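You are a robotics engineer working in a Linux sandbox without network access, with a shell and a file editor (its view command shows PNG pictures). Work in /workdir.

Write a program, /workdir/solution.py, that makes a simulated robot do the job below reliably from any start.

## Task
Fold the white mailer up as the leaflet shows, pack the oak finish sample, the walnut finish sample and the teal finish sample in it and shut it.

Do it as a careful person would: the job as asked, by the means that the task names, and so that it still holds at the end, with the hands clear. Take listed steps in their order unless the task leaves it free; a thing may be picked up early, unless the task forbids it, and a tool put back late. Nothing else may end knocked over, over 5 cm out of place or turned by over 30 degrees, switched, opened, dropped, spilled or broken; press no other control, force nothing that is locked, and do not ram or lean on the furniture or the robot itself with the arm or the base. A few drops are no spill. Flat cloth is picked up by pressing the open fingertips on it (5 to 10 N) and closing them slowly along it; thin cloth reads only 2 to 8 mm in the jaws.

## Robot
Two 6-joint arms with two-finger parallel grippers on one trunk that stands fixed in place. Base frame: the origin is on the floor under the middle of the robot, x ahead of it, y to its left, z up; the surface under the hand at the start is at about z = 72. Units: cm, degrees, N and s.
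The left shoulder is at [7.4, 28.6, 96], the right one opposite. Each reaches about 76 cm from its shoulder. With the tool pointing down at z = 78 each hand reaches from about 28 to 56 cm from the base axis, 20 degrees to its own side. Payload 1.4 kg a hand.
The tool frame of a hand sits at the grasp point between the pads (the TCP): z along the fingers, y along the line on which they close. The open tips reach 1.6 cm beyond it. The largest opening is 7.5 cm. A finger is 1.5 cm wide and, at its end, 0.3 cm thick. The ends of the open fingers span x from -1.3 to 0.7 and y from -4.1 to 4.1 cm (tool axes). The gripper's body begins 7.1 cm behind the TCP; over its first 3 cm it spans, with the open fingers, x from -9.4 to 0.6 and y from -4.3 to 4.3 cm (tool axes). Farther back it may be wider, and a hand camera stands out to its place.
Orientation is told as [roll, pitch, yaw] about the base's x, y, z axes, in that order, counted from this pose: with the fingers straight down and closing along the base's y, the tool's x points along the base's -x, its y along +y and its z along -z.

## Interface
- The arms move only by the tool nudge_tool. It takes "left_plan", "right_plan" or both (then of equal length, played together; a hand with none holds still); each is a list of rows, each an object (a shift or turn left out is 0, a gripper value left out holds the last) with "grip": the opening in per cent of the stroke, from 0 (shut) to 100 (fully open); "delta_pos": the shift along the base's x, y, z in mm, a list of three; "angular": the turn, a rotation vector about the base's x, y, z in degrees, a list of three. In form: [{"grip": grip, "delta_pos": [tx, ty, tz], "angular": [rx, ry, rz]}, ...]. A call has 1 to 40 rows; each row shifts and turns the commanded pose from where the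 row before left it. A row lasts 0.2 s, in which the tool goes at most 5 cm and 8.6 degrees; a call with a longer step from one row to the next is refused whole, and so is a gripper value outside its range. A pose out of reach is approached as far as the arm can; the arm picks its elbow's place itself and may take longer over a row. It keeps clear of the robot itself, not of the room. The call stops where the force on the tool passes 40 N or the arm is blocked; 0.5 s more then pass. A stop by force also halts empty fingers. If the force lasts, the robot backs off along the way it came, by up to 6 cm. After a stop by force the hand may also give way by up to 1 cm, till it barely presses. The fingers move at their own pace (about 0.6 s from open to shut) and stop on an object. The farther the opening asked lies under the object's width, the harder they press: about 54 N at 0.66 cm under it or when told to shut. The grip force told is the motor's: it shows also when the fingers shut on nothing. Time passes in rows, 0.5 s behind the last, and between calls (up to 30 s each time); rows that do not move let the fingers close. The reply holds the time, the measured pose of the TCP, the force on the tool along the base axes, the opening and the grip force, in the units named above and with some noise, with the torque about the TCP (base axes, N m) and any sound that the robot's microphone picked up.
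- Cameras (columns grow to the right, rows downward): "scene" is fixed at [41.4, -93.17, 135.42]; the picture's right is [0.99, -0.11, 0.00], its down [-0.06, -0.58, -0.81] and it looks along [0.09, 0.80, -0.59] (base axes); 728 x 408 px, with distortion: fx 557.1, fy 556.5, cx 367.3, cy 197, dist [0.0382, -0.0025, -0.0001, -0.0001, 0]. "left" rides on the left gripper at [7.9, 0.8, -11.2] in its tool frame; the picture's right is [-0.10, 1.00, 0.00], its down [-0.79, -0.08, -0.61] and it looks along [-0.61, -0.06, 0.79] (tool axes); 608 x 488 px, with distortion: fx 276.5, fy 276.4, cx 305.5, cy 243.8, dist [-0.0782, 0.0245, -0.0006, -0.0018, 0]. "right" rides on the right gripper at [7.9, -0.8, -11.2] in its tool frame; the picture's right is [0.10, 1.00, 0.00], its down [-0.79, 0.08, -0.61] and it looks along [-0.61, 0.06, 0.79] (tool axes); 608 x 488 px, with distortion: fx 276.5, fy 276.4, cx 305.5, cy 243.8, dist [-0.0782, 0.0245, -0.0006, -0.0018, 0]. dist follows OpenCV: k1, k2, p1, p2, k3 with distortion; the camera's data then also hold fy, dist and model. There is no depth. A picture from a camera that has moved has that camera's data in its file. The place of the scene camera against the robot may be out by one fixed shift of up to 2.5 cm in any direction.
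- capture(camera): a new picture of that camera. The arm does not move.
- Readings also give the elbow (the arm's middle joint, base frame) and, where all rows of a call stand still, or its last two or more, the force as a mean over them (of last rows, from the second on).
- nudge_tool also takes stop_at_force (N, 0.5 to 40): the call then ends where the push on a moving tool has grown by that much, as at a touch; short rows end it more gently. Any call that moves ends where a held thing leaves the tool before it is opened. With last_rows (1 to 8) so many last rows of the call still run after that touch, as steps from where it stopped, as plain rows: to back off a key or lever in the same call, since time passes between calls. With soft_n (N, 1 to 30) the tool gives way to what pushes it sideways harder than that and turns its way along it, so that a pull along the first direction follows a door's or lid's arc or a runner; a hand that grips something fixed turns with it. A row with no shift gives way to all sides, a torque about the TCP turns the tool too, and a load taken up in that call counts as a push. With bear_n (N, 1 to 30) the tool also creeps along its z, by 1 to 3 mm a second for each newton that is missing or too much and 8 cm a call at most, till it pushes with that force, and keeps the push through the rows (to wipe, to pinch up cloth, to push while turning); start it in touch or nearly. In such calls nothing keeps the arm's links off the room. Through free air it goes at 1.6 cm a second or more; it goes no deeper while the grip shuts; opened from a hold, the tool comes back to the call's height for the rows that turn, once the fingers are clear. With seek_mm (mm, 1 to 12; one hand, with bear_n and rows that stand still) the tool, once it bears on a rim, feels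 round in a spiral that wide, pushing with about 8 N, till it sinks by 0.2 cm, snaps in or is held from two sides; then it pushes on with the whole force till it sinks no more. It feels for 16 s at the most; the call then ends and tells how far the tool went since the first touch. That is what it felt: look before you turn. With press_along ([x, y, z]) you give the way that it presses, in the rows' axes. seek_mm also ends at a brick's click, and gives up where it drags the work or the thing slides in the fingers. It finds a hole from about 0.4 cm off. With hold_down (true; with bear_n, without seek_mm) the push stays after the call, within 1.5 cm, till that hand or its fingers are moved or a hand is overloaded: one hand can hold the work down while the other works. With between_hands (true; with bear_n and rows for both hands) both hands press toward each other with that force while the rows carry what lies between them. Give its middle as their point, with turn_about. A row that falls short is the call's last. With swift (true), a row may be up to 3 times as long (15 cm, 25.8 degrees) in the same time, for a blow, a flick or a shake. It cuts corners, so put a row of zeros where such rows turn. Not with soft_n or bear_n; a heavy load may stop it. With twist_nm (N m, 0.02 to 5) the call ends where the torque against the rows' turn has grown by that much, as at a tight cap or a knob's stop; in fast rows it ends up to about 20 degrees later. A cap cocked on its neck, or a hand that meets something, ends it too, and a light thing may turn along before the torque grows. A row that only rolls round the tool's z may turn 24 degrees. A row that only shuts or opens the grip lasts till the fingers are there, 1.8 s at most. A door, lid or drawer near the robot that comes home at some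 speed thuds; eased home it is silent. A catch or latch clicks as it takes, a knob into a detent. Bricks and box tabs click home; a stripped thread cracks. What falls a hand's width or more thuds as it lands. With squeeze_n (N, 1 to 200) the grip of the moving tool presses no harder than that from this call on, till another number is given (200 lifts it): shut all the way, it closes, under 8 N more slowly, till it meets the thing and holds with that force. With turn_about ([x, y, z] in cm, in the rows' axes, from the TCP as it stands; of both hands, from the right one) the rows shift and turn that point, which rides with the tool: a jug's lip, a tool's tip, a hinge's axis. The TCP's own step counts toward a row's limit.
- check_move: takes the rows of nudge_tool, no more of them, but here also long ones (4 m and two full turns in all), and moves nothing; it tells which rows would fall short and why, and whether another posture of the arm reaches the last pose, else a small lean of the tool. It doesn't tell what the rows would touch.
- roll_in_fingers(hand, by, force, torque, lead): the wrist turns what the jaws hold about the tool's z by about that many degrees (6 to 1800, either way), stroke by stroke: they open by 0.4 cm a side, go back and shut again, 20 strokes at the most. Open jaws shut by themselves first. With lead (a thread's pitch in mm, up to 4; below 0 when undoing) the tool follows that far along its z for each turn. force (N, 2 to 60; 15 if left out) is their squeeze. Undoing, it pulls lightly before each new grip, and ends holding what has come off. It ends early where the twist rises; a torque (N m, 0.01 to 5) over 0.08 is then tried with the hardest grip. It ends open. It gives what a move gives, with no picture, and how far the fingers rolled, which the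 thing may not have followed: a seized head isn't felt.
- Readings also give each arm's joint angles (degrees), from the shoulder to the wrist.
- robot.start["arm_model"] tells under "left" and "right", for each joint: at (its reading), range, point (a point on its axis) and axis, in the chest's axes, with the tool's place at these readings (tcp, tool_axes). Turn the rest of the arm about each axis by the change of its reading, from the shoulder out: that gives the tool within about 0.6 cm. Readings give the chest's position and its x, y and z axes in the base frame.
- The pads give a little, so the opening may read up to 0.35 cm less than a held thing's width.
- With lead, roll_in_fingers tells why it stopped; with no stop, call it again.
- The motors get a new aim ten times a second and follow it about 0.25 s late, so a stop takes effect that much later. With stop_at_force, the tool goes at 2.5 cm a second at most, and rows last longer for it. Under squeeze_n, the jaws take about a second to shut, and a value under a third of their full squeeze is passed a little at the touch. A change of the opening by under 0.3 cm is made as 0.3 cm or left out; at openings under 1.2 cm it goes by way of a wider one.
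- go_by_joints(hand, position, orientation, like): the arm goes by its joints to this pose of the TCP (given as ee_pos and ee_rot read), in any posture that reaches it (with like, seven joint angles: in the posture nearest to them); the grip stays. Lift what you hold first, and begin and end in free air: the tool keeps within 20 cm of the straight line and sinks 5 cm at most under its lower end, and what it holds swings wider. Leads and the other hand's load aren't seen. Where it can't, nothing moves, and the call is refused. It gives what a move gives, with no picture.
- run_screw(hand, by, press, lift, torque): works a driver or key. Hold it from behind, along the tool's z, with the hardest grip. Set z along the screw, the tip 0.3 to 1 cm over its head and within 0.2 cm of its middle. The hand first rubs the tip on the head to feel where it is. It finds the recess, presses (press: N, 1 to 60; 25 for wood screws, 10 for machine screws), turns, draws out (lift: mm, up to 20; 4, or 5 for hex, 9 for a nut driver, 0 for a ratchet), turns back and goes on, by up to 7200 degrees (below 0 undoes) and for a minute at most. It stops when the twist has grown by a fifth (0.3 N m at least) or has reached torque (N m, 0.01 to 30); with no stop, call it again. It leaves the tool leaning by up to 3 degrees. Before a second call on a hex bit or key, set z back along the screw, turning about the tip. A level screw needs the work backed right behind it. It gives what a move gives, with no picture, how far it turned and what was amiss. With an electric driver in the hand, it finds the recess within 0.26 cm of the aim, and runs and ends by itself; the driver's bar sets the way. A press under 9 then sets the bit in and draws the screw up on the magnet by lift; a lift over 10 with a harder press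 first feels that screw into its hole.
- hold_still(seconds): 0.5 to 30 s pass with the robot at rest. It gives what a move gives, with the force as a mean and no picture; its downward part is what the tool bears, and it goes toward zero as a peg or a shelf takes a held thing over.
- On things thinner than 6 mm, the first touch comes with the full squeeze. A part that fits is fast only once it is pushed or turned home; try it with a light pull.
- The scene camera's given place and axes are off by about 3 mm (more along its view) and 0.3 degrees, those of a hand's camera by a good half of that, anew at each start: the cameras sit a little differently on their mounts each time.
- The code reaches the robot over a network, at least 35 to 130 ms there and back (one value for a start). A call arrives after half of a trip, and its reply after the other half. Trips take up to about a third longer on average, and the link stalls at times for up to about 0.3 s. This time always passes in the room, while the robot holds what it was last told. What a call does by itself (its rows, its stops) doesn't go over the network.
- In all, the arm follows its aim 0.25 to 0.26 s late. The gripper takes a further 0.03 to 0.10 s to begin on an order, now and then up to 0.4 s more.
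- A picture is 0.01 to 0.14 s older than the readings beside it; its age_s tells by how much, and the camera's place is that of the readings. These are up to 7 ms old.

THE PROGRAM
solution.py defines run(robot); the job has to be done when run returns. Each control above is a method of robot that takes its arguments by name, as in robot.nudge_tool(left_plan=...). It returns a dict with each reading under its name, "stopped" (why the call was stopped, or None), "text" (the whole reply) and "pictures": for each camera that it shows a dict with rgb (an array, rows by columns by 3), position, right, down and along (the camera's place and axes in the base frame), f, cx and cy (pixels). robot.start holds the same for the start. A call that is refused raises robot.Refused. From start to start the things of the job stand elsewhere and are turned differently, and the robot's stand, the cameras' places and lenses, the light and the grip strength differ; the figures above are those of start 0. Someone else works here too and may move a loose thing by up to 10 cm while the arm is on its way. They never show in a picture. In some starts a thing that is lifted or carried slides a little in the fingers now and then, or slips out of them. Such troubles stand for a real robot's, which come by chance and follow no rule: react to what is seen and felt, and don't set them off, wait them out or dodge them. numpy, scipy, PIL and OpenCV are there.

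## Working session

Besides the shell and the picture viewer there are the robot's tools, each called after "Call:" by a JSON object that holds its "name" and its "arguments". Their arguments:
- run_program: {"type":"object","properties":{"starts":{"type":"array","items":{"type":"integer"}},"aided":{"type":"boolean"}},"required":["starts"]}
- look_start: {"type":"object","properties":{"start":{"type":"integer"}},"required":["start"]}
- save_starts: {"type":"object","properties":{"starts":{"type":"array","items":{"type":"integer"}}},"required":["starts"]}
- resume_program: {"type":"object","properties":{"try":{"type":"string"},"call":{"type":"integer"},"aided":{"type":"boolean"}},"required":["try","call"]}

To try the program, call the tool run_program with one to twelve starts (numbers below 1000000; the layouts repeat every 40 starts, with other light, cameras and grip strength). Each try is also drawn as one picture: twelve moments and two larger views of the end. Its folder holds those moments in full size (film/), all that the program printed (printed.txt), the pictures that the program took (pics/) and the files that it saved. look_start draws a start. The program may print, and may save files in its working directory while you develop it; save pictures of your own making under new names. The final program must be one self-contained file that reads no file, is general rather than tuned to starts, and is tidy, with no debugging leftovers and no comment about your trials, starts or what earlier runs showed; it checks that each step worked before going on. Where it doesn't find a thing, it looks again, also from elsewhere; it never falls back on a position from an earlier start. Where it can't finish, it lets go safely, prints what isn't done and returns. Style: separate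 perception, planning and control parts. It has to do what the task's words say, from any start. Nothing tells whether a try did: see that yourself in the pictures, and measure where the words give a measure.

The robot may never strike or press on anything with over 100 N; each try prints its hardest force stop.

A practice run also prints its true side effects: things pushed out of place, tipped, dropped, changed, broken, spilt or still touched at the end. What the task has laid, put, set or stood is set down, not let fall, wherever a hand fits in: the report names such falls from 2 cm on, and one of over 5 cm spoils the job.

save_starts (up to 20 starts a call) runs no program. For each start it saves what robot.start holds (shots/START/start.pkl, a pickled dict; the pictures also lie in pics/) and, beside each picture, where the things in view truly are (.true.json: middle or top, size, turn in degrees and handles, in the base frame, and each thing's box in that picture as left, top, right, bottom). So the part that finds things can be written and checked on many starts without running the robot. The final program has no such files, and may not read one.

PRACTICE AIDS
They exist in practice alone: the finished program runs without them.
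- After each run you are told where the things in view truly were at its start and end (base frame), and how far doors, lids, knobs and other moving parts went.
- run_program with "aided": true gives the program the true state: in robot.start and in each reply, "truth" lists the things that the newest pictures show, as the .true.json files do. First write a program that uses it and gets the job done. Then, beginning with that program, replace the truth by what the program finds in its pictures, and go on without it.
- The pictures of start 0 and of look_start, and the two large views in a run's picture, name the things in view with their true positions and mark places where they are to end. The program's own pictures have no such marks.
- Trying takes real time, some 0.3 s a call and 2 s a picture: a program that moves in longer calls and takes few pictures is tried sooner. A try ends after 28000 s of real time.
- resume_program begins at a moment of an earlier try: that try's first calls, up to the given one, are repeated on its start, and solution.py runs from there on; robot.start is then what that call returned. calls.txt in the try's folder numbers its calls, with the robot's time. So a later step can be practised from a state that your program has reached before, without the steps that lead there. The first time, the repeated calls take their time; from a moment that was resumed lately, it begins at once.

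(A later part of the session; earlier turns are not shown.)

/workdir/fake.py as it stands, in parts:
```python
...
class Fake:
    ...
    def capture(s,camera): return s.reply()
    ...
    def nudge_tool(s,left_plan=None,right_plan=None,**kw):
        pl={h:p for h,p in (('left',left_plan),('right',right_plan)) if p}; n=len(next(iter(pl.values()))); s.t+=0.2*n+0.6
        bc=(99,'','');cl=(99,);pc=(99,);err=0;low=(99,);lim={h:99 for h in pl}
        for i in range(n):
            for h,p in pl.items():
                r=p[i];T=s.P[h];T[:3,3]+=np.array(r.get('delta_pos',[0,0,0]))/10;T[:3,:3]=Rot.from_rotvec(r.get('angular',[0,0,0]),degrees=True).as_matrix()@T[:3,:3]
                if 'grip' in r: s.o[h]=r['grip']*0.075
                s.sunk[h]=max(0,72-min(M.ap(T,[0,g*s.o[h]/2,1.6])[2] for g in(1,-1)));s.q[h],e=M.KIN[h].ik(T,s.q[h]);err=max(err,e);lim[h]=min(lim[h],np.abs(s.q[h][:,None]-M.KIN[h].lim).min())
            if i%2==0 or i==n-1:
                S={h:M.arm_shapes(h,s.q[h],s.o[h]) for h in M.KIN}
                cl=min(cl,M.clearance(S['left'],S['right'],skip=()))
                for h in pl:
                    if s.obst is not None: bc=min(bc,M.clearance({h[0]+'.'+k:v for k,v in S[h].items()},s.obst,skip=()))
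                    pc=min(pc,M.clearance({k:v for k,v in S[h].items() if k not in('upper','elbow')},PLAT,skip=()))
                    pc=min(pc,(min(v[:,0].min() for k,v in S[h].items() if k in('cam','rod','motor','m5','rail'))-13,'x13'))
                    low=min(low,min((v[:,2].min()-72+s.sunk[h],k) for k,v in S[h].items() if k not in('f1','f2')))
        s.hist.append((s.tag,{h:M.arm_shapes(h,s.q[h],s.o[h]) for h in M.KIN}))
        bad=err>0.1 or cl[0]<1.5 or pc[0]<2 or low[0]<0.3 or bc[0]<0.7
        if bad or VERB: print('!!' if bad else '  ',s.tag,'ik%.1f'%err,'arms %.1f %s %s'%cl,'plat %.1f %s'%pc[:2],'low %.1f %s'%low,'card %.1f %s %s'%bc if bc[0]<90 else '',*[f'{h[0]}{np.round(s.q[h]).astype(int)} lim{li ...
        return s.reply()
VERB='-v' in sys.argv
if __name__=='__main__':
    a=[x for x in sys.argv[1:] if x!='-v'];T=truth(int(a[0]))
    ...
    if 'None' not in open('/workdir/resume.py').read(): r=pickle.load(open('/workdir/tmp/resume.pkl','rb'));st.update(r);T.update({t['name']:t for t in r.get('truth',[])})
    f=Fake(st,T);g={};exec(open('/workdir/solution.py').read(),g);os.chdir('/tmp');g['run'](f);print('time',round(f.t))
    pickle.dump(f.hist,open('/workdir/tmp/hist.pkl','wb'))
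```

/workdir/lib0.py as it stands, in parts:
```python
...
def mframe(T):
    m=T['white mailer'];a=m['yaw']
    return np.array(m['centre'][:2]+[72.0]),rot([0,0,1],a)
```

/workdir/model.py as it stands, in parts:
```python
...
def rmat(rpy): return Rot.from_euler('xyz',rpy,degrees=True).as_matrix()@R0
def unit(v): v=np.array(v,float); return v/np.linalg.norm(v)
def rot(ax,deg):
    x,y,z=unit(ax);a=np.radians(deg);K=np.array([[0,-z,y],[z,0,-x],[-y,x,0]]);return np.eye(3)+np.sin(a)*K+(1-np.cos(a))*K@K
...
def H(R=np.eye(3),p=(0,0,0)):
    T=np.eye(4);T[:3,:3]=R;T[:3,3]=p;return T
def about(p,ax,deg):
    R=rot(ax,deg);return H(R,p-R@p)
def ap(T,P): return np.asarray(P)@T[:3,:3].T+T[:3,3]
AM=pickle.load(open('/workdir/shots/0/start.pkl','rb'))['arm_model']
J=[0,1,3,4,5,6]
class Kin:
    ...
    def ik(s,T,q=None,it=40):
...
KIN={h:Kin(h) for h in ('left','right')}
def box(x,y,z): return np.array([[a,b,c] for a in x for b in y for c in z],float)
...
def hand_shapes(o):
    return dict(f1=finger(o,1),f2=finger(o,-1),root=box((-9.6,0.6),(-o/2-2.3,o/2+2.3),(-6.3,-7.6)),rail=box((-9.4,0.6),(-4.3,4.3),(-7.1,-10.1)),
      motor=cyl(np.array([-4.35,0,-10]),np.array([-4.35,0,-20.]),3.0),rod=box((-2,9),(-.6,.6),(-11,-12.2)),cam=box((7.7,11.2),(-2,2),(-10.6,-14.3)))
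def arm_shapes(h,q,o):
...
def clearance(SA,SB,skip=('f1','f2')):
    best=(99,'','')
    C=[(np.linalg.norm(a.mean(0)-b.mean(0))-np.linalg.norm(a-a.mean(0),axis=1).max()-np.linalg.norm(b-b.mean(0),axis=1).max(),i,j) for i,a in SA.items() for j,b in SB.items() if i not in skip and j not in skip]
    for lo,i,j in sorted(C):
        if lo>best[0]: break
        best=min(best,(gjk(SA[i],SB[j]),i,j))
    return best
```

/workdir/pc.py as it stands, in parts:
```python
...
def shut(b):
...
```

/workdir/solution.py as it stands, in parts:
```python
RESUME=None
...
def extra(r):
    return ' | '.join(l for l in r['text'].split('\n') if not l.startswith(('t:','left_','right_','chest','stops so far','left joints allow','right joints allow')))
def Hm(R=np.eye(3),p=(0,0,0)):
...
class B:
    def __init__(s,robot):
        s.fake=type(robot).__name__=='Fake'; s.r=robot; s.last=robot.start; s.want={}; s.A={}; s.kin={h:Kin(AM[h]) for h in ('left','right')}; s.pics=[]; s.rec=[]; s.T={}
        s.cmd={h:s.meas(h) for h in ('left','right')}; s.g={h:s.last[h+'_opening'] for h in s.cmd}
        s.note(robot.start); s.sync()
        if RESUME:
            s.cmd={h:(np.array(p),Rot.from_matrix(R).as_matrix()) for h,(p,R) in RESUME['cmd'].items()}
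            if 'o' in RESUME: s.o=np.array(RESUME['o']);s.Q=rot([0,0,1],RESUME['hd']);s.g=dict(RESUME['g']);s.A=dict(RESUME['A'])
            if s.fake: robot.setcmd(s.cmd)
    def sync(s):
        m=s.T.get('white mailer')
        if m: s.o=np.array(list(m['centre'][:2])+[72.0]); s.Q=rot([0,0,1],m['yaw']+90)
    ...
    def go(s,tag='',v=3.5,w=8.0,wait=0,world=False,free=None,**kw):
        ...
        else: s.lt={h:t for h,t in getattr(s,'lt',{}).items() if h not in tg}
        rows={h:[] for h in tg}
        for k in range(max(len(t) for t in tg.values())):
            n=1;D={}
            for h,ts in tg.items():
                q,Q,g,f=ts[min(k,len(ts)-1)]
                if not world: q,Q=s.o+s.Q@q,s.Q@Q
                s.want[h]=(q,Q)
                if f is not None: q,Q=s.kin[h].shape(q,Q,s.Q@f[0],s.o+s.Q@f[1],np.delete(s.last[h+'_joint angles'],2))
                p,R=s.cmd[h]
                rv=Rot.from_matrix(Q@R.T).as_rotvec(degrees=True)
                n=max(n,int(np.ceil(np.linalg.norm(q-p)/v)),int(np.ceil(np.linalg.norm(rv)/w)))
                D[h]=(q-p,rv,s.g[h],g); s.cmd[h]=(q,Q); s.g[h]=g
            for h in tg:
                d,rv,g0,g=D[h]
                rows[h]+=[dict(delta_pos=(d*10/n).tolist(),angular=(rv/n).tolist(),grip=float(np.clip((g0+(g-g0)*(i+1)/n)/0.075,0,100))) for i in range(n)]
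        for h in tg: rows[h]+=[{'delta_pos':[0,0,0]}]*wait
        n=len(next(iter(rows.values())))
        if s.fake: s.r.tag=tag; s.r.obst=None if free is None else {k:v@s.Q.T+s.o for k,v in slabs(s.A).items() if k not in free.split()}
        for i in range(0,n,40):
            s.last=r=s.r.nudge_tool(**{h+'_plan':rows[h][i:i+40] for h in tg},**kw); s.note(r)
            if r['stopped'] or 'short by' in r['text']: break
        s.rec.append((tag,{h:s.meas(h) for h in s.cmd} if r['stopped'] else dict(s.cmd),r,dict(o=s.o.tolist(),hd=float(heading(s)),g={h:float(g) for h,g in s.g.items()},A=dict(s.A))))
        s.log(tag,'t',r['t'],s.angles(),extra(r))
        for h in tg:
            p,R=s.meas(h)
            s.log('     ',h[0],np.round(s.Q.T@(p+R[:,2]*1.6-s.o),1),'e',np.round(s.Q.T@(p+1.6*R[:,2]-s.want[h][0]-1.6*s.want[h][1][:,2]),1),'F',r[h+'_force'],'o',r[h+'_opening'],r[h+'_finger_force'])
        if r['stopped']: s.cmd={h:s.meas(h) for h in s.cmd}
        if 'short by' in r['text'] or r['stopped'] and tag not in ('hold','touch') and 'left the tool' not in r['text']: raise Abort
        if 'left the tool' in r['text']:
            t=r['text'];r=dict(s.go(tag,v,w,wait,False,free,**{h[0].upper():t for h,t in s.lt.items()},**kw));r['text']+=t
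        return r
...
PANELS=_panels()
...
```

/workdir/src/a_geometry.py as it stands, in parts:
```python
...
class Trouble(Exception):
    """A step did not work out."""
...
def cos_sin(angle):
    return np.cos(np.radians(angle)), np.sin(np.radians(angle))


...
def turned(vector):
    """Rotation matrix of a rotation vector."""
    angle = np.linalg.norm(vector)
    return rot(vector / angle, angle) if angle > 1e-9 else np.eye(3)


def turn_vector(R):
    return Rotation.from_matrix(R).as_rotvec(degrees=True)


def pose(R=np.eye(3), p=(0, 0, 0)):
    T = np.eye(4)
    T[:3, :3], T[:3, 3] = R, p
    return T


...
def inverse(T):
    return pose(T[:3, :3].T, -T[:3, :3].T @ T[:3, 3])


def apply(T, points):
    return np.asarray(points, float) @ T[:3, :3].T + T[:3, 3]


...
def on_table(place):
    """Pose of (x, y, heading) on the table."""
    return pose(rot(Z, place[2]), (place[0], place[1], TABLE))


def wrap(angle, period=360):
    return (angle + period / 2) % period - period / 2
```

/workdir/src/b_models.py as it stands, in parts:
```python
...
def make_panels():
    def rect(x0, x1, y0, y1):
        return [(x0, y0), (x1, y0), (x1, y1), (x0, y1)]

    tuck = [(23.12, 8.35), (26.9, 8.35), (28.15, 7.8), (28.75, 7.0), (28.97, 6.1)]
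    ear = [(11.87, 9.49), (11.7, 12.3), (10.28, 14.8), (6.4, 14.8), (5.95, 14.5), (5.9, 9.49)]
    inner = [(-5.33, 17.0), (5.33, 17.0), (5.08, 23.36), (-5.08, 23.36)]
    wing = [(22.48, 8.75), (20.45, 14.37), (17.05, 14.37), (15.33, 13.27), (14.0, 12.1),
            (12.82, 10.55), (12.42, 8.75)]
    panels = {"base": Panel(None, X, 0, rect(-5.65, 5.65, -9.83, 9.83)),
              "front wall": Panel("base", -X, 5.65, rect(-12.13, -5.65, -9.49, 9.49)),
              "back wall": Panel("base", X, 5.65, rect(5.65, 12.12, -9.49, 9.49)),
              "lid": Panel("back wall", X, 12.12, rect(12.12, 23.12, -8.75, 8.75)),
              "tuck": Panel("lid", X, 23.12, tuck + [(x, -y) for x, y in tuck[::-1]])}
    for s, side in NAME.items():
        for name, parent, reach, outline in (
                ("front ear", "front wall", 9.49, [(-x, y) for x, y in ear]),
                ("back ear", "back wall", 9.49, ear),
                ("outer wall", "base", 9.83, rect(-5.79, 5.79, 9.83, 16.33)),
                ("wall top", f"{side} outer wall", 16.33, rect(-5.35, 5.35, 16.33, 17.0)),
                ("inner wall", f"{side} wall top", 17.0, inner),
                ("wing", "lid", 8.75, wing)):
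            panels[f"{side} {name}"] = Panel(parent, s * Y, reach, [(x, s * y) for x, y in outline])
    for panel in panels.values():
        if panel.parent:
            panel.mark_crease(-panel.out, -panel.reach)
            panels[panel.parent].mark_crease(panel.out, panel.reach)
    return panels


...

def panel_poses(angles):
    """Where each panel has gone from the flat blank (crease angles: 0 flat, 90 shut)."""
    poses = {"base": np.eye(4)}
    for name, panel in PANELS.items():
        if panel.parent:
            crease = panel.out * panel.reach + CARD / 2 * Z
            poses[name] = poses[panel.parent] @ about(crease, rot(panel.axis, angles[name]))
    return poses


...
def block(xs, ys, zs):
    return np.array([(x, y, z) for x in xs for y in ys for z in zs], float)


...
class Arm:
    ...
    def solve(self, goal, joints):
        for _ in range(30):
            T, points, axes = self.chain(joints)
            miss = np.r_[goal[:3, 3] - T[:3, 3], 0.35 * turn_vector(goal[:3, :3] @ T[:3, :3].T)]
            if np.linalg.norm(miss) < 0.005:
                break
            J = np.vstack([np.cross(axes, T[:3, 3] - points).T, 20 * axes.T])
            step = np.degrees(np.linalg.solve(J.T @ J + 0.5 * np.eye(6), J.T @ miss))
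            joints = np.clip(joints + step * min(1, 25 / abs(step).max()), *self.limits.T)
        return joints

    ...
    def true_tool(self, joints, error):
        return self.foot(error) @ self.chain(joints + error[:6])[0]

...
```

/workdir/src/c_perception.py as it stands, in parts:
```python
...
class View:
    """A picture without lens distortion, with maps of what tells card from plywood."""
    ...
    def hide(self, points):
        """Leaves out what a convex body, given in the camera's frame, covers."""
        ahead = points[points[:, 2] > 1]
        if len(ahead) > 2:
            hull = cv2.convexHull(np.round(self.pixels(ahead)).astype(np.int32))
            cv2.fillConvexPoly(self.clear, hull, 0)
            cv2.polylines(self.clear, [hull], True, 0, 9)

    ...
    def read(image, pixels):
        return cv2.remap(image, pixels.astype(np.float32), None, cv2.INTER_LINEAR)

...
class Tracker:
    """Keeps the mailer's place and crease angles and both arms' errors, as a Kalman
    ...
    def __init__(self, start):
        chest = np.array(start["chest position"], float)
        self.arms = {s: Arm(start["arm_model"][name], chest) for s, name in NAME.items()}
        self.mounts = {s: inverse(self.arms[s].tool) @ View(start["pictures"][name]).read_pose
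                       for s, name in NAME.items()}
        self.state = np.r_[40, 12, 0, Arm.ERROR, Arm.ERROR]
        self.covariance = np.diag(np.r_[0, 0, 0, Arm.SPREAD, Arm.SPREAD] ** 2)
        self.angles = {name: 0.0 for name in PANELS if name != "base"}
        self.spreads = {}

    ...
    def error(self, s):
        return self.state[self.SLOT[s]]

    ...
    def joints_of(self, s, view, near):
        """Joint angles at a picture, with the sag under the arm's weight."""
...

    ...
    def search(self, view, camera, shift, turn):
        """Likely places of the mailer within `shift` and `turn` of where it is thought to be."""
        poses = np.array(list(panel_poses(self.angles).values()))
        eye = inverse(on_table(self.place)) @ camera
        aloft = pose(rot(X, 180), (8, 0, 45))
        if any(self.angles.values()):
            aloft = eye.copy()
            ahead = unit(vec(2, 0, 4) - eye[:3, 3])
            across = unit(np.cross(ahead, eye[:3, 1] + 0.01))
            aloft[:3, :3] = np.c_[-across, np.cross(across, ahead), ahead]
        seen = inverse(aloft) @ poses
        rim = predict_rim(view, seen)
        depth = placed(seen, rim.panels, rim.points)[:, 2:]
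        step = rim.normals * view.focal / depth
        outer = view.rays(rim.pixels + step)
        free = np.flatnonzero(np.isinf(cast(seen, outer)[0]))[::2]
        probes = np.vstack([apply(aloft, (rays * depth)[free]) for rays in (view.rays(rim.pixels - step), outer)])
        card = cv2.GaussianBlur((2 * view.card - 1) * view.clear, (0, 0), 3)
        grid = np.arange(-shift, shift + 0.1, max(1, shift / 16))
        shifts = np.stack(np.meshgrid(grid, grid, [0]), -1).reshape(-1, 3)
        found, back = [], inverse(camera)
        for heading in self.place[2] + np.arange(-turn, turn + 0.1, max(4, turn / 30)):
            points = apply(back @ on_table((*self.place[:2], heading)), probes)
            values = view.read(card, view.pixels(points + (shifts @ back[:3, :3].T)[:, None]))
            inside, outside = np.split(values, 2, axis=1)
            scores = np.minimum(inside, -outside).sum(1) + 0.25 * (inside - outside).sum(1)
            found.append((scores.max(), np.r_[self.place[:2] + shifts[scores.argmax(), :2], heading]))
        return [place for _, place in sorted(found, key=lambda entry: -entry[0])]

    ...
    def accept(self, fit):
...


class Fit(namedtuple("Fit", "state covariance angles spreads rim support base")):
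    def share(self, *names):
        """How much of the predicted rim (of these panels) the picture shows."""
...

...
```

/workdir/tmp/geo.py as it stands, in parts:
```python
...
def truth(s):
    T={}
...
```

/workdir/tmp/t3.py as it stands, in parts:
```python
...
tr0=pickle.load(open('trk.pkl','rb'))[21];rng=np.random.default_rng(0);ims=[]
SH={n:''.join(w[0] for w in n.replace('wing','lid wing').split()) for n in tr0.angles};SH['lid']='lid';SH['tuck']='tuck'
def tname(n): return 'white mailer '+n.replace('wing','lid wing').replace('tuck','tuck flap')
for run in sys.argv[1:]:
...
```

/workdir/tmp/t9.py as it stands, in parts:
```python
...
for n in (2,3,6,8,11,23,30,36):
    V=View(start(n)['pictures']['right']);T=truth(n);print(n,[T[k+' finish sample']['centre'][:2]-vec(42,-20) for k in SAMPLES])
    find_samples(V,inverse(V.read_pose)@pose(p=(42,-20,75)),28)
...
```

View /workdir/tmp/z.png

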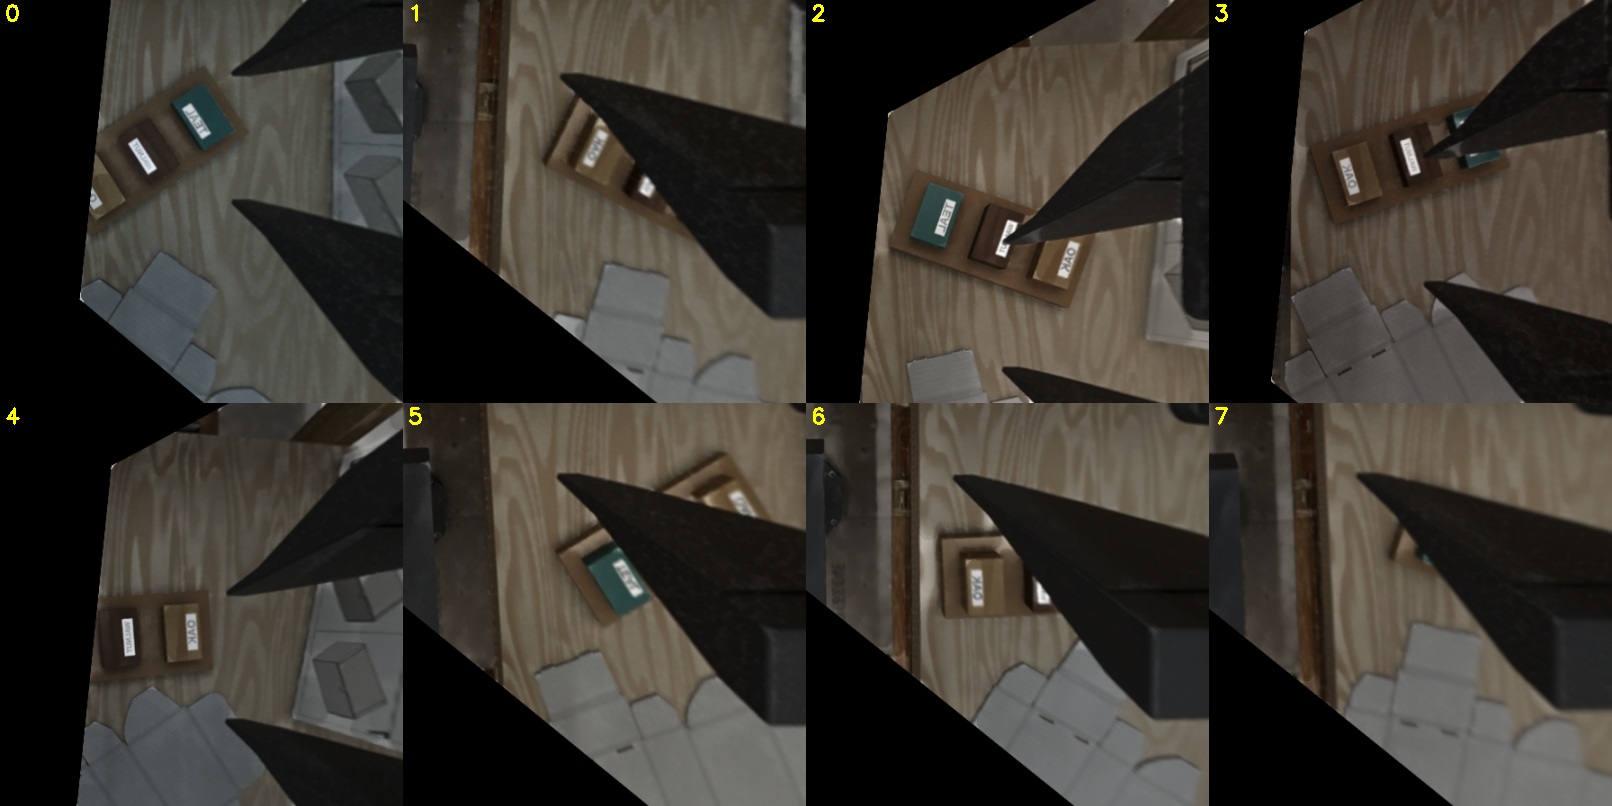

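```bash
cd /workdir/src; cat > d_control.py <<'E'
# ---------------------------------------------------------------- control

DOWN = np.diag([-1.0, 1, -1])
WORLD = np.eye(4)


def tilted(yaw=0, to_x=0, to_y=0):
    """Fingers down and turned by `yaw`; the wrist then leans toward +x and +y."""
    return turned(vec(-to_y, to_x, 0)) @ rot(Z, yaw) @ DOWN


def leaning(angle, way, yaw):
    """The wrist leans by `angle` toward the compass direction `way`, from which `yaw` counts."""
    c, s = cos_sin(way)
    return tilted(way + yaw, angle * c, angle * s)


class Target(namedtuple("Target", "pose opening force point")):
    """Where a tool should truly be, how far open, and with what force it presses on `point`."""

    def moved(self, T):
        return Target(T @ self.pose, self.opening, T[:3, :3] @ self.force, apply(T, self.point))

    def shifted(self, shift):
        return self.moved(pose(p=shift))

    def drawn_back(self, distance):
        return self.shifted(-distance * self.pose[:3, 2])

    def pressing(self, force):
        return self._replace(force=force + np.zeros(3))

    def opened(self, opening):
        return self._replace(opening=opening)


def spot_at(spot, point, attitude, opening=0):
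    """Target that puts a spot of the tool at `point`."""
    return Target(pose(attitude, point - attitude @ spot), opening, np.zeros(3), np.array(point, float))


def tip_at(point, attitude, opening=0, finger=(0, 0, 0)):
    """Target that puts the fingertips at `point`, or the one that lies toward `finger`."""
    return spot_at(TIP + np.sign(attitude[:, 1] @ finger) * opening / 2 * Y, point, attitude, opening)


class Hands:
    """Moves the tools to true poses, given in the mailer's frame unless another is named."""

    def __init__(self, robot, tracker):
        self.robot, self.tracker, self.reply = robot, tracker, robot.start
        self.command = {s: self.read_pose(s) for s in NAME}
        self.grip = {s: self.opening(s) for s in NAME}
        self.target = {s: self.stance(s, WORLD) for s in NAME}
        self.unsure = set(NAME)
        self.heard = ""

    @property
    def frame(self):
        return on_table(self.tracker.place)

    def read_pose(self, s):
        turn = Rotation.from_euler("xyz", self.reply[f"{NAME[s]}_ee_rot"], degrees=True)
        return pose(turn.as_matrix() @ DOWN, self.reply[f"{NAME[s]}_ee_pos"])

    def read_joints(self, s):
        return np.array(self.reply[f"{NAME[s]}_joint angles"], float)[Arm.JOINTS]

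    def opening(self, s):
        return self.reply[f"{NAME[s]}_opening"]

    def flex(self, s):
        """How far the load bends each joint behind its motor."""
        arm, joints = self.tracker.arms[s], self.read_joints(s)
        return -arm.FLEX * arm.STIFFNESS * np.radians(arm.solve(self.command[s], joints) - joints)

    def tool(self, s, frame=None):
        """Where the tool truly is."""
        arm, joints = self.tracker.arms[s], self.read_joints(s)
        true = arm.true_tool(joints + arm.sag(joints) + self.flex(s), self.tracker.error(s))
        return inverse(self.frame if frame is None else frame) @ true

    def tip(self, s, frame=None):
        return apply(self.tool(s, frame), TIP)

    def stance(self, s, frame=None):
        """A target at which the tool stays where it is, without a load."""
        tool = self.tool(s, frame)
        return Target(tool, self.grip[s], np.zeros(3), tool[:3, 3])

    def aimed(self, s):
        """The tool's last target."""
        return self.target[s].moved(inverse(self.frame))

    def move(self, paths, step=3.5, turn=8, wait=0, frame=None, **options):
        """Plays a target or a list of them for each hand, at most `step` cm and `turn` degrees a row."""
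        frame = self.frame if frame is None else frame
        paths = {s: [target.moved(frame) for target in (path if isinstance(path, list) else [path])]
                 for s, path in paths.items()}
        self.target.update({s: path[-1] for s, path in paths.items()})
        self.heard = ""
        for _ in range(3):
            if self.play(self.rows(paths, step, turn, wait), options):
                return
            paths = {s: [target] for s, target in self.target.items()}
        raise Trouble("a move was cut short again and again")

    def rows(self, paths, step, turn, wait):
        rows, joints = {s: [] for s in paths}, {s: self.read_joints(s) for s in paths}
        for i in range(max(map(len, paths.values()))):
            legs = {}
            for s, path in paths.items():
                goal, opening, force, point = path[min(i, len(path) - 1)]
                command, joints[s] = self.tracker.arms[s].aim(goal, force, point, joints[s], self.tracker.error(s))
                legs[s] = (command[:3, 3] - self.command[s][:3, 3],
                           turn_vector(command[:3, :3] @ self.command[s][:3, :3].T), self.grip[s], opening)
                self.command[s], self.grip[s] = command, opening
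            count = int(np.ceil(max(max(np.linalg.norm(shift) / step, np.linalg.norm(spin) / turn, 1)
                                    for shift, spin, _, _ in legs.values())))
            for s, (shift, spin, before, after) in legs.items():
                notches = max(1, min(count, int(abs(after - before) / 0.4)))
                grips = before + (after - before) * np.ceil(np.arange(1, count + 1) * notches / count) / notches
                rows[s] += [{"delta_pos": (shift * 10 / count).tolist(), "angular": (spin / count).tolist(),
                             "grip": float(np.clip(grip / 0.075, 0, 100))} for grip in grips]
        return {s: plan + [{"delta_pos": [0, 0, 0]}] * wait for s, plan in rows.items()}

    def play(self, rows, options):
        """Returns False if the call ended only because something left the jaws."""
        for first in range(0, max(map(len, rows.values())), 40):
            plans = {f"{NAME[s]}_plan": plan[first:first + 40] for s, plan in rows.items()}
            self.reply = self.robot.nudge_tool(**plans, **options)
            text, stopped = self.reply["text"], self.reply["stopped"]
            self.heard += text
            if stopped or "short by" in text:
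                for s in NAME if stopped else rows:
                    self.command[s] = self.read_pose(s)
                    self.unsure.add(s)
                if "left the tool" in text:
                    return False
                raise Trouble(stopped or "a pose was out of reach")
        return True

    def settle(self, s):
        """At rest in free air a tool reads its command, which a stop leaves uncertain."""
        if s in self.unsure and np.linalg.norm((self.read_pose(s) - self.command[s])[:3, 3]) > 0.35:
            self.command[s] = self.read_pose(s)
        self.unsure.discard(s)

    def dwell(self, seconds):
        self.reply = self.robot.hold_still(seconds=seconds)

    def press(self, s, target, force):
        """Comes down gently on a spot and bears on it."""
        self.move({s: [target.shifted(6 * Z), target.shifted(1.5 * Z)]})
        self.move({s: [target, target.pressing(-force * Z)]}, step=0.7)

    def swing(self, s, arc, start, end, target_at, forces, stride, behind=0.4, step=1.5):
        """Pushes a flap round its crease, with a force between `forces` that follows how far
        the fingertip has got. Returns the angle reached."""
        angle, force, outward = start, forces[0], 0
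        for _ in range(16):
            goal = min(angle + stride, end)
            push = force * arc.normal((angle + goal) / 2)
            self.move({s: target_at(goal).shifted(outward * arc.along(goal)).pressing(push)}, step=step)
            reached, radius = arc.polar(self.tip(s), behind)
            stalled = force >= forces[1] and reached < angle + 2
            force = np.clip(force + 1.2 * np.radians(goal - reached) * radius, 0, forces[1])
            outward = np.clip(outward + 0.6 * (arc.polar(target_at(reached).point)[1] - radius), -1.5, 1.5)
            angle = reached
            if angle >= end - 3 or stalled:
                break
        return angle


class Eyes:
    """Takes pictures with the hand cameras and keeps the tracker up to date."""

    def __init__(self, robot, tracker, hands):
        self.robot, self.tracker, self.hands = robot, tracker, hands

    def picture(self, s):
        """A view without the hands in it, the arm's joints and the camera's pose."""
        view = View(self.robot.capture(camera=NAME[s])["pictures"][NAME[s]])
        joints = self.tracker.joints_of(s, view, self.hands.read_joints(s)) + self.hands.flex(s)
        camera = self.tracker.camera(s, joints, self.tracker.error(s))
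        for hand in NAME:
            tool = self.hands.tool(hand, camera)
            for shape in hand_shapes(self.hands.opening(hand)):
                view.hide(apply(tool, shape))
        return view, joints, camera

    def look(self, s, loose=None, shift=12, turn=30):
        """Finds the mailer near where it is thought to be, else within `shift` and `turn`."""
        tracker, loose = self.tracker, loose or {}
        view, joints, camera = self.picture(s)
        best = tracker.fit(s, view, joints, tracker.place, tracker.angles, loose)
        if not best or best.share() < 0.7:
            covariance = tracker.covariance.copy()
            tracker.expect(tracker.place, shift, turn)
            for place in tracker.search(view, camera, shift, turn)[:3]:
                fit = tracker.fit(s, view, joints, place, tracker.angles, loose)
                if fit and (not best or fit.score > best.score + 15):
                    best = fit
            tracker.covariance = covariance
        if not best or best.share() < 0.6 or best.score < 25:
            return None
        tracker.accept(best)
        return best

    def samples(self, s, plane, span):
        """The samples whose tops lie in a plane of the robot's frame."""
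        view, _, camera = self.picture(s)
        return find_samples(view, inverse(camera) @ plane, span)


E
cat > e_plan.py <<'E'
# ---------------------------------------------------------------- planning

ramp = np.interp


class Arc(namedtuple("Arc", "centre out up")):
    """The circle on which a flap turns: it points along `out` when flat, along `up` at 90 degrees."""

    def along(self, angle):
        c, s = cos_sin(angle)
        return c * self.out + s * self.up

    def normal(self, angle):
        return self.along(angle + 90)

    def point(self, angle, radius, behind=0):
        return self.centre + radius * self.along(angle) - behind * self.normal(angle)

    def polar(self, point, behind=0):
        out, up = (point - self.centre) @ self.out, (point - self.centre) @ self.up
        radius = np.hypot(out, up)
        return wrap(np.degrees(np.arctan2(up, out) + behind / radius) - 100) + 100, radius


def front_wall_arc(y):
    return Arc(vec(-5.65, y, 0.15), -X, Z)


def back_wall_arc(y):
    return Arc(vec(5.65, y, 0.15), X, Z)


def footprint(angles):
    """Points of the mailer's outline that are low enough to meet the sample board."""
    poses = panel_poses(angles)
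    points = np.vstack([apply(poses[name], panel.rim[::6, :3]) for name, panel in PANELS.items()])
    return points[points[:, 2] < 3.5]


def room(points, places, samples):
    """Least distance between points of the mailer, at any of these places, and the sample board."""
    points = np.vstack([apply(on_table(place), points) for place in places])
    gaps = [np.linalg.norm(np.maximum(abs(apply(inverse(on_table(sample)), points) - 0)[:, :2] - SAMPLE[:2] / 2, 0),
                           axis=1).min() for sample in samples]
    return min(gaps) - 2.4


def best_site(wish, room_at):
    """The spot nearest to `wish` that leaves room enough."""
    spots = [vec(x, y) for x in np.arange(-3, 3.1, 1.5) for y in np.arange(0, 26, 1.0)]
    spots.sort(key=lambda spot: np.hypot(1.5 * spot[0], spot[1]))
    return next((wish + spot for spot in spots if room_at(wish + spot) > 1), None)


def plan_stroke(place, goal, samples):
    """Where one two-handed stroke should take the flat blank on its way to `goal`."""
    points = footprint({name: 0 for name in PANELS})
    rest = wrap(goal[2] - place[2] + 60) - 60
    heading = place[2] + rest / np.ceil(abs(rest) / 66 + 1e-6)
    if abs(place[0] - goal[0]) < 6.5 and abs(place[1] - goal[1] - 4) < 13:
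        site = best_site(goal[:2], lambda xy: room(points, np.linspace(place, (*xy, heading), 8)[1:], samples))
        if site is not None and site[1] < max(place[1], goal[1]) + 12:
            return np.r_[site, heading]
    site = best_site(goal[:2], lambda xy: room(points, np.linspace((*xy, place[2]), (*xy, heading), 6), samples))
    return np.r_[goal[:2] if site is None else site, place[2]]


def within_reach(s, point, attitude):
    """The attitude, leant toward the arm's shoulder as far as the reach demands."""
    shoulder = vec(6, s * 30, 96)
    axis = unit(np.cross(Z, shoulder - point))
    for angle in range(0, 60, 2):
        leant = rot(axis, angle) @ attitude
        if np.linalg.norm(point + leant @ vec(-4.35, 0, -25.65) - shoulder) < 50.5:
            break
    return leant


def level_hand(s, swing, lean=65):
    """Lying nearly level, from the side and by `swing` from the front."""
    return rot(Z, s * swing) @ tilted(0, 0, s * lean)


def palm(s, opening, height=7.4):
    """Astride a side wall and leaning to the front, so that the gripper's body bears on its top."""
    return spot_at(vec(0.6, 0, -7.1), vec(-3.8, s * 9.35, height), tilted(0, -51, 0), opening)


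def overview(s):
    return tip_at(vec(-7, s * 12, 19), tilted(-s * 15, -3, s * 10), 7.5)


E
cat > f_job.py <<'E'
class Job:
    """The steps of the job. Each ends by looking whether it worked, and may be begun anew."""

    def __init__(self, robot):
        self.tracker = Tracker(robot.start)
        self.hands = Hands(robot, self.tracker)
        self.eyes = Eyes(robot, self.tracker, self.hands)
        self.samples = {}
        self.packed = []
        self.holder = None

    # ---- looking

    def see(self, s, viewpoints=(), frame=None, **options):
        """Looks at the mailer from where the hand is or from each viewpoint, till it is found."""
        for viewpoint in viewpoints or [None]:
            if viewpoint:
                self.hands.move({s: viewpoint}, wait=1, frame=frame)
                self.hands.settle(s)
            fit = self.eyes.look(s, **options)
            if fit:
                return fit
        raise Trouble("the mailer was not found")

    def expect(self, shift=0.4, turn=2, **angles):
        self.tracker.expect(self.tracker.place, shift, turn)

    def folded(self, angles, shift=0.4, turn=2):
        """Notes what the last moves should have done."""
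        self.tracker.expect(self.tracker.place, shift, turn)
        self.tracker.angles.update(angles)

    def require(self, name, least):
        if self.tracker.angles[name] < least:
            raise Trouble(f"the {name} is not folded far enough")

    def survey(self):
        """Finds the blank and the samples; the varied views also tell the arms' errors."""
        hands, tracker = self.hands, self.tracker
        tracker.expect(np.r_[apply(hands.tool(LEFT, WORLD), (-13, 8, 0))[:2], 0], 3, 10)
        try:
            self.see(LEFT, shift=26, turn=180)
        except Trouble:
            self.see(LEFT, [tip_at(vec(30, y, 102), tilted(), 7.5) for y in (12, 28, 42)], WORLD, shift=30, turn=180)
        middle = on_table(np.r_[np.clip(tracker.place[:2], (38, 5), (45, 20)), 0])
        for x, y, z, yaw, to_x, to_y in ((-8, 10, 20, 0, 0, 8), (-6, 13, 14, 10, 0, 42),
                                         (-2, 14, 19, -65, 0, 15), (-9, 11, 21, -10, -15, 0)):
            hands.move({s: tip_at(vec(x, s * y, z), tilted(s * yaw, to_x, s * to_y), 7.5) for s in NAME},
                       wait=1, frame=middle)
            for s in NAME:
                hands.settle(s)
                self.eyes.look(s)
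        self.find_samples(SAMPLES)

    def find_samples(self, names):
        """Looks over the table's right part till these samples are found."""
        plane, missing = pose(p=(42, -18, TABLE + BOARD + SAMPLE[2])), set(names)
        for x, y, yaw in ((33, -20, 0), (33, -10, 0), (33, -30, 0), (27, -22, 0), (40, -28, 40), (38, -14, -25)):
            self.hands.move({RIGHT: tip_at(vec(x, y, 95), tilted(yaw), 7.5)}, wait=1, frame=WORLD)
            self.hands.settle(RIGHT)
            for name, place in self.eyes.samples(RIGHT, plane, 32).items():
                self.samples[name] = place + (*plane[:2, 3], 0)
                missing.discard(name)
            if not missing:
                return
        raise Trouble(f"the {' and the '.join(sorted(missing))} sample was not found")

    # ---- the flat blank

    def turn_blank(self):
        """Slides the blank so that its front wall faces the right arm and its lid the left."""
        for _ in range(7):
            place = self.tracker.place
            end = plan_stroke(place, vec(41, 11, 80), self.samples.values())
            if abs(wrap(place[2] - 80)) < 7 and np.linalg.norm(end[:2] - place[:2]) < 2.2:
                return
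            self.stroke(place, end)
        raise Trouble("the blank does not follow the fingers")

    def stroke(self, start, end):
        """Drags the blank with a fingertip of each hand."""
        hands, load = self.hands, 4.5
        offset = np.clip(vec(41, 14) - start[:2], -4, 4) * (abs(end[2] - start[2]) < 1)
        spots = {s: [np.r_[place[:2] + offset, TABLE + CARD]
                     + rot(Z, place[2] - (start[2] + end[2]) / 2) @ Y * s * (10.5 - 0.4 * np.linalg.norm(offset))
                     for place in np.linspace(start, end, 9)] for s in NAME}
        paths = {s: [tip_at(spot, within_reach(s, spot, tilted(0, 0, s * 12))) for spot in spots[s]] for s in NAME}
        pulls = {s: [load * (0.4 * unit(way) - Z) for way in np.gradient(spots[s], axis=0) + 1e-6] for s in NAME}
        hands.move({s: [paths[s][0].shifted(z * Z) for z in (8, 1.5)] for s in NAME}, frame=WORLD)
        hands.move({s: [paths[s][0], paths[s][0].pressing(-load * Z)] for s in NAME}, step=0.8, frame=WORLD)
        hands.move({s: [target.pressing(pull) for target, pull in zip(paths[s], pulls[s])] for s in NAME},
                   step=2, wait=1, frame=WORLD)
        for _ in range(3):
            lags = {s: (spots[s][-1] - hands.tip(s, WORLD)) * (1, 1, 0) for s in NAME}
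            if max(map(np.linalg.norm, lags.values())) < 0.5:
                break
            hands.move({s: hands.target[s].shifted(1.2 * lags[s]) for s in NAME}, step=1, wait=1, frame=WORLD)
        hands.move({s: [paths[s][-1].pressing(-load * Z), paths[s][-1].shifted(1.5 * Z)] for s in NAME},
                   step=2.5, frame=WORLD)
        self.tracker.expect(end, 1.5, 5)
        self.see_blank()

    def see_blank(self):
        middle = on_table(np.r_[np.clip(self.tracker.place[:2], (36, 5), (45, 20)), 0])
        self.hands.move({s: overview(s) for s in NAME}, wait=1, frame=middle)
        if not [s for s in NAME if self.eyes.look(s)]:
            self.see(LEFT, [overview(LEFT).shifted((-3, y, 8)) for y in (0, 12)], middle, shift=25, turn=180)

    # ---- front and back wall

    def stand_back_wall(self):
        """The back wall is held down while the rest of the blank is turned over it; tipped
        back, the blank is left with its back wall standing and its front wall raised a little."""
        hands, arc = self.hands, Arc(vec(5.65, -3.5, 0.15), -X, Z)

        def left(point, lean):
            return tip_at(point, leaning(lean, ramp(lean, (15, 50), (-4, 5)), -90))

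        def right(point, lean):
            return tip_at(point, leaning(lean, 170, 90))

        def under(a):
            point = arc.point(a, ramp(a, (5, 30, 80, 120), (16.3, 15.7, 11.6, 10.3)), 0.4)
            return right(np.maximum(point, (-99, -99, 0.9)), ramp(a, (5, 60, 100, 140), (42, 50, 45, 40)))

        def inside(a):
            point = arc.point(a, ramp(a, (0, 50, 90), (4.65, 11, 13)), -0.15) * (1, 0, 1)
            return left(point, ramp(a, (0, 40, 90), (22, 25, 50)))

        hold = left(vec(10.3, 0, 0.45), 55)
        hands.move({LEFT: hold.shifted(8 * Z), RIGHT: self.pad(arc.point(0, 19) + 7 * Z)})
        hands.press(LEFT, hold, 12)
        self.lift_edge(arc)
        hands.move({RIGHT: [right(vec(-14, -3.5, 14), 10), right(vec(-15, -3.5, 3), 35),
                            right(vec(-13.5, -3.5, 0.7), 42), right(vec(-10.7, -3.5, 0.9), 42)]}, step=2.5)
        hands.move({RIGHT: [under(a) for a in range(8, 80, 7)]}, step=2.5)
        hands.swing(RIGHT, arc, 76, 134, under, (3, 5), 12, step=2.5)
        hands.dwell(6)
        hands.move({RIGHT: [under(a) for a in range(124, 66, -7)]}, step=2.5)
        hands.move({LEFT: [hold, left(vec(10.5, 0, 4), 55), inside(90)]}, step=2)
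        angles = range(75, 0, -7)
        hands.move({LEFT: [inside(a) for a in angles], RIGHT: [under(max(a - 9, 0)) for a in angles]}, step=1.5)
        hold = left(vec(1, 0, 0.35), 22)
        hands.move({LEFT: [hold, hold.pressing(-18 * Z)]}, step=0.7)
        self.folded({"back wall": 63, "front wall": 10}, 1, 3)

    @staticmethod
    def pad(point):
        return tip_at(point, tilted(-103, -9, 5), 7.5, -X)

    def lift_edge(self, arc):
        """Pushes a pad against the blank's front edge and takes the edge up by friction."""
        hands, length, top = self.hands, 17.78, 42
        hold = hands.aimed(LEFT)
        for force in (7.5, 6.5, 8.5, 7, 6, 8):
            def edge(a, push=force):
                return self.pad(arc.point(a, length) - 0.15 * Z).pressing(arc.normal(a) - push * arc.along(a))

            beside = self.pad(arc.point(0, length + 1.3) - 0.15 * Z)
            hands.move({RIGHT: [beside.shifted(3.5 * Z), beside.shifted(1.3 * Z)]})
            hands.move({RIGHT: beside.shifted(-0.7 * Z)}, step=0.7)
            hands.move({RIGHT: edge(0).pressing(force * X - 5 * Z), LEFT: hold.pressing(hold.force - 0.2 * force * X)},
                       step=1)
            hands.move({RIGHT: [edge(a) for a in np.arange(6.4, top + 1, 4.5)]}, step=1.5)
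            finger = apply(hands.tool(RIGHT), apply(inverse(beside.pose), beside.point))
            hands.move({RIGHT: edge(top, -3), LEFT: hold}, step=1.5)
            if arc.polar(finger)[1] > length - 1.3:
                return
            hands.move({RIGHT: beside.shifted(12 * Z)})
        raise Trouble("the blank's edge does not come up")

    def fold_front_wall(self):
        hands, arc = self.hands, front_wall_arc(-3.5)

        def push(a):
            attitude = leaning(ramp(a, (30, 60, 110, 140), (42, 30, 32, 38)), 170, 90)
            return tip_at(arc.point(a, ramp(a, (30, 140), (5.2, 4.7)), 0.4), attitude)

        self.eyes.look(RIGHT, {"back wall": 8, "front wall": 5})
        self.eyes.look(LEFT, {"back wall": 8, "front wall": 5})
        hands.swing(RIGHT, arc, 20, 148, push, (5.5, 8.5), 16)
        hands.dwell(15)
        hands.move({RIGHT: [push(a) for a in range(140, 69, -10)]
                    + [tip_at(vec(-11, -3.5, 6), leaning(35, 170, 90)), self.front_view()]}, step=2.5, wait=1)
        self.folded({"front wall": 83})
        self.see(RIGHT, loose={"back wall": 8, "front wall": 8})
        self.require("front wall", 74)

    @staticmethod
    def front_view():
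        return tip_at(vec(-15, -2, 17), tilted(-20, -10, 0), 7.5)

    def fold_back_wall(self):
        """The right hand stops the mailer at the foot of its front wall."""
        hands, arc = self.hands, back_wall_arc(0)

        def push(a):
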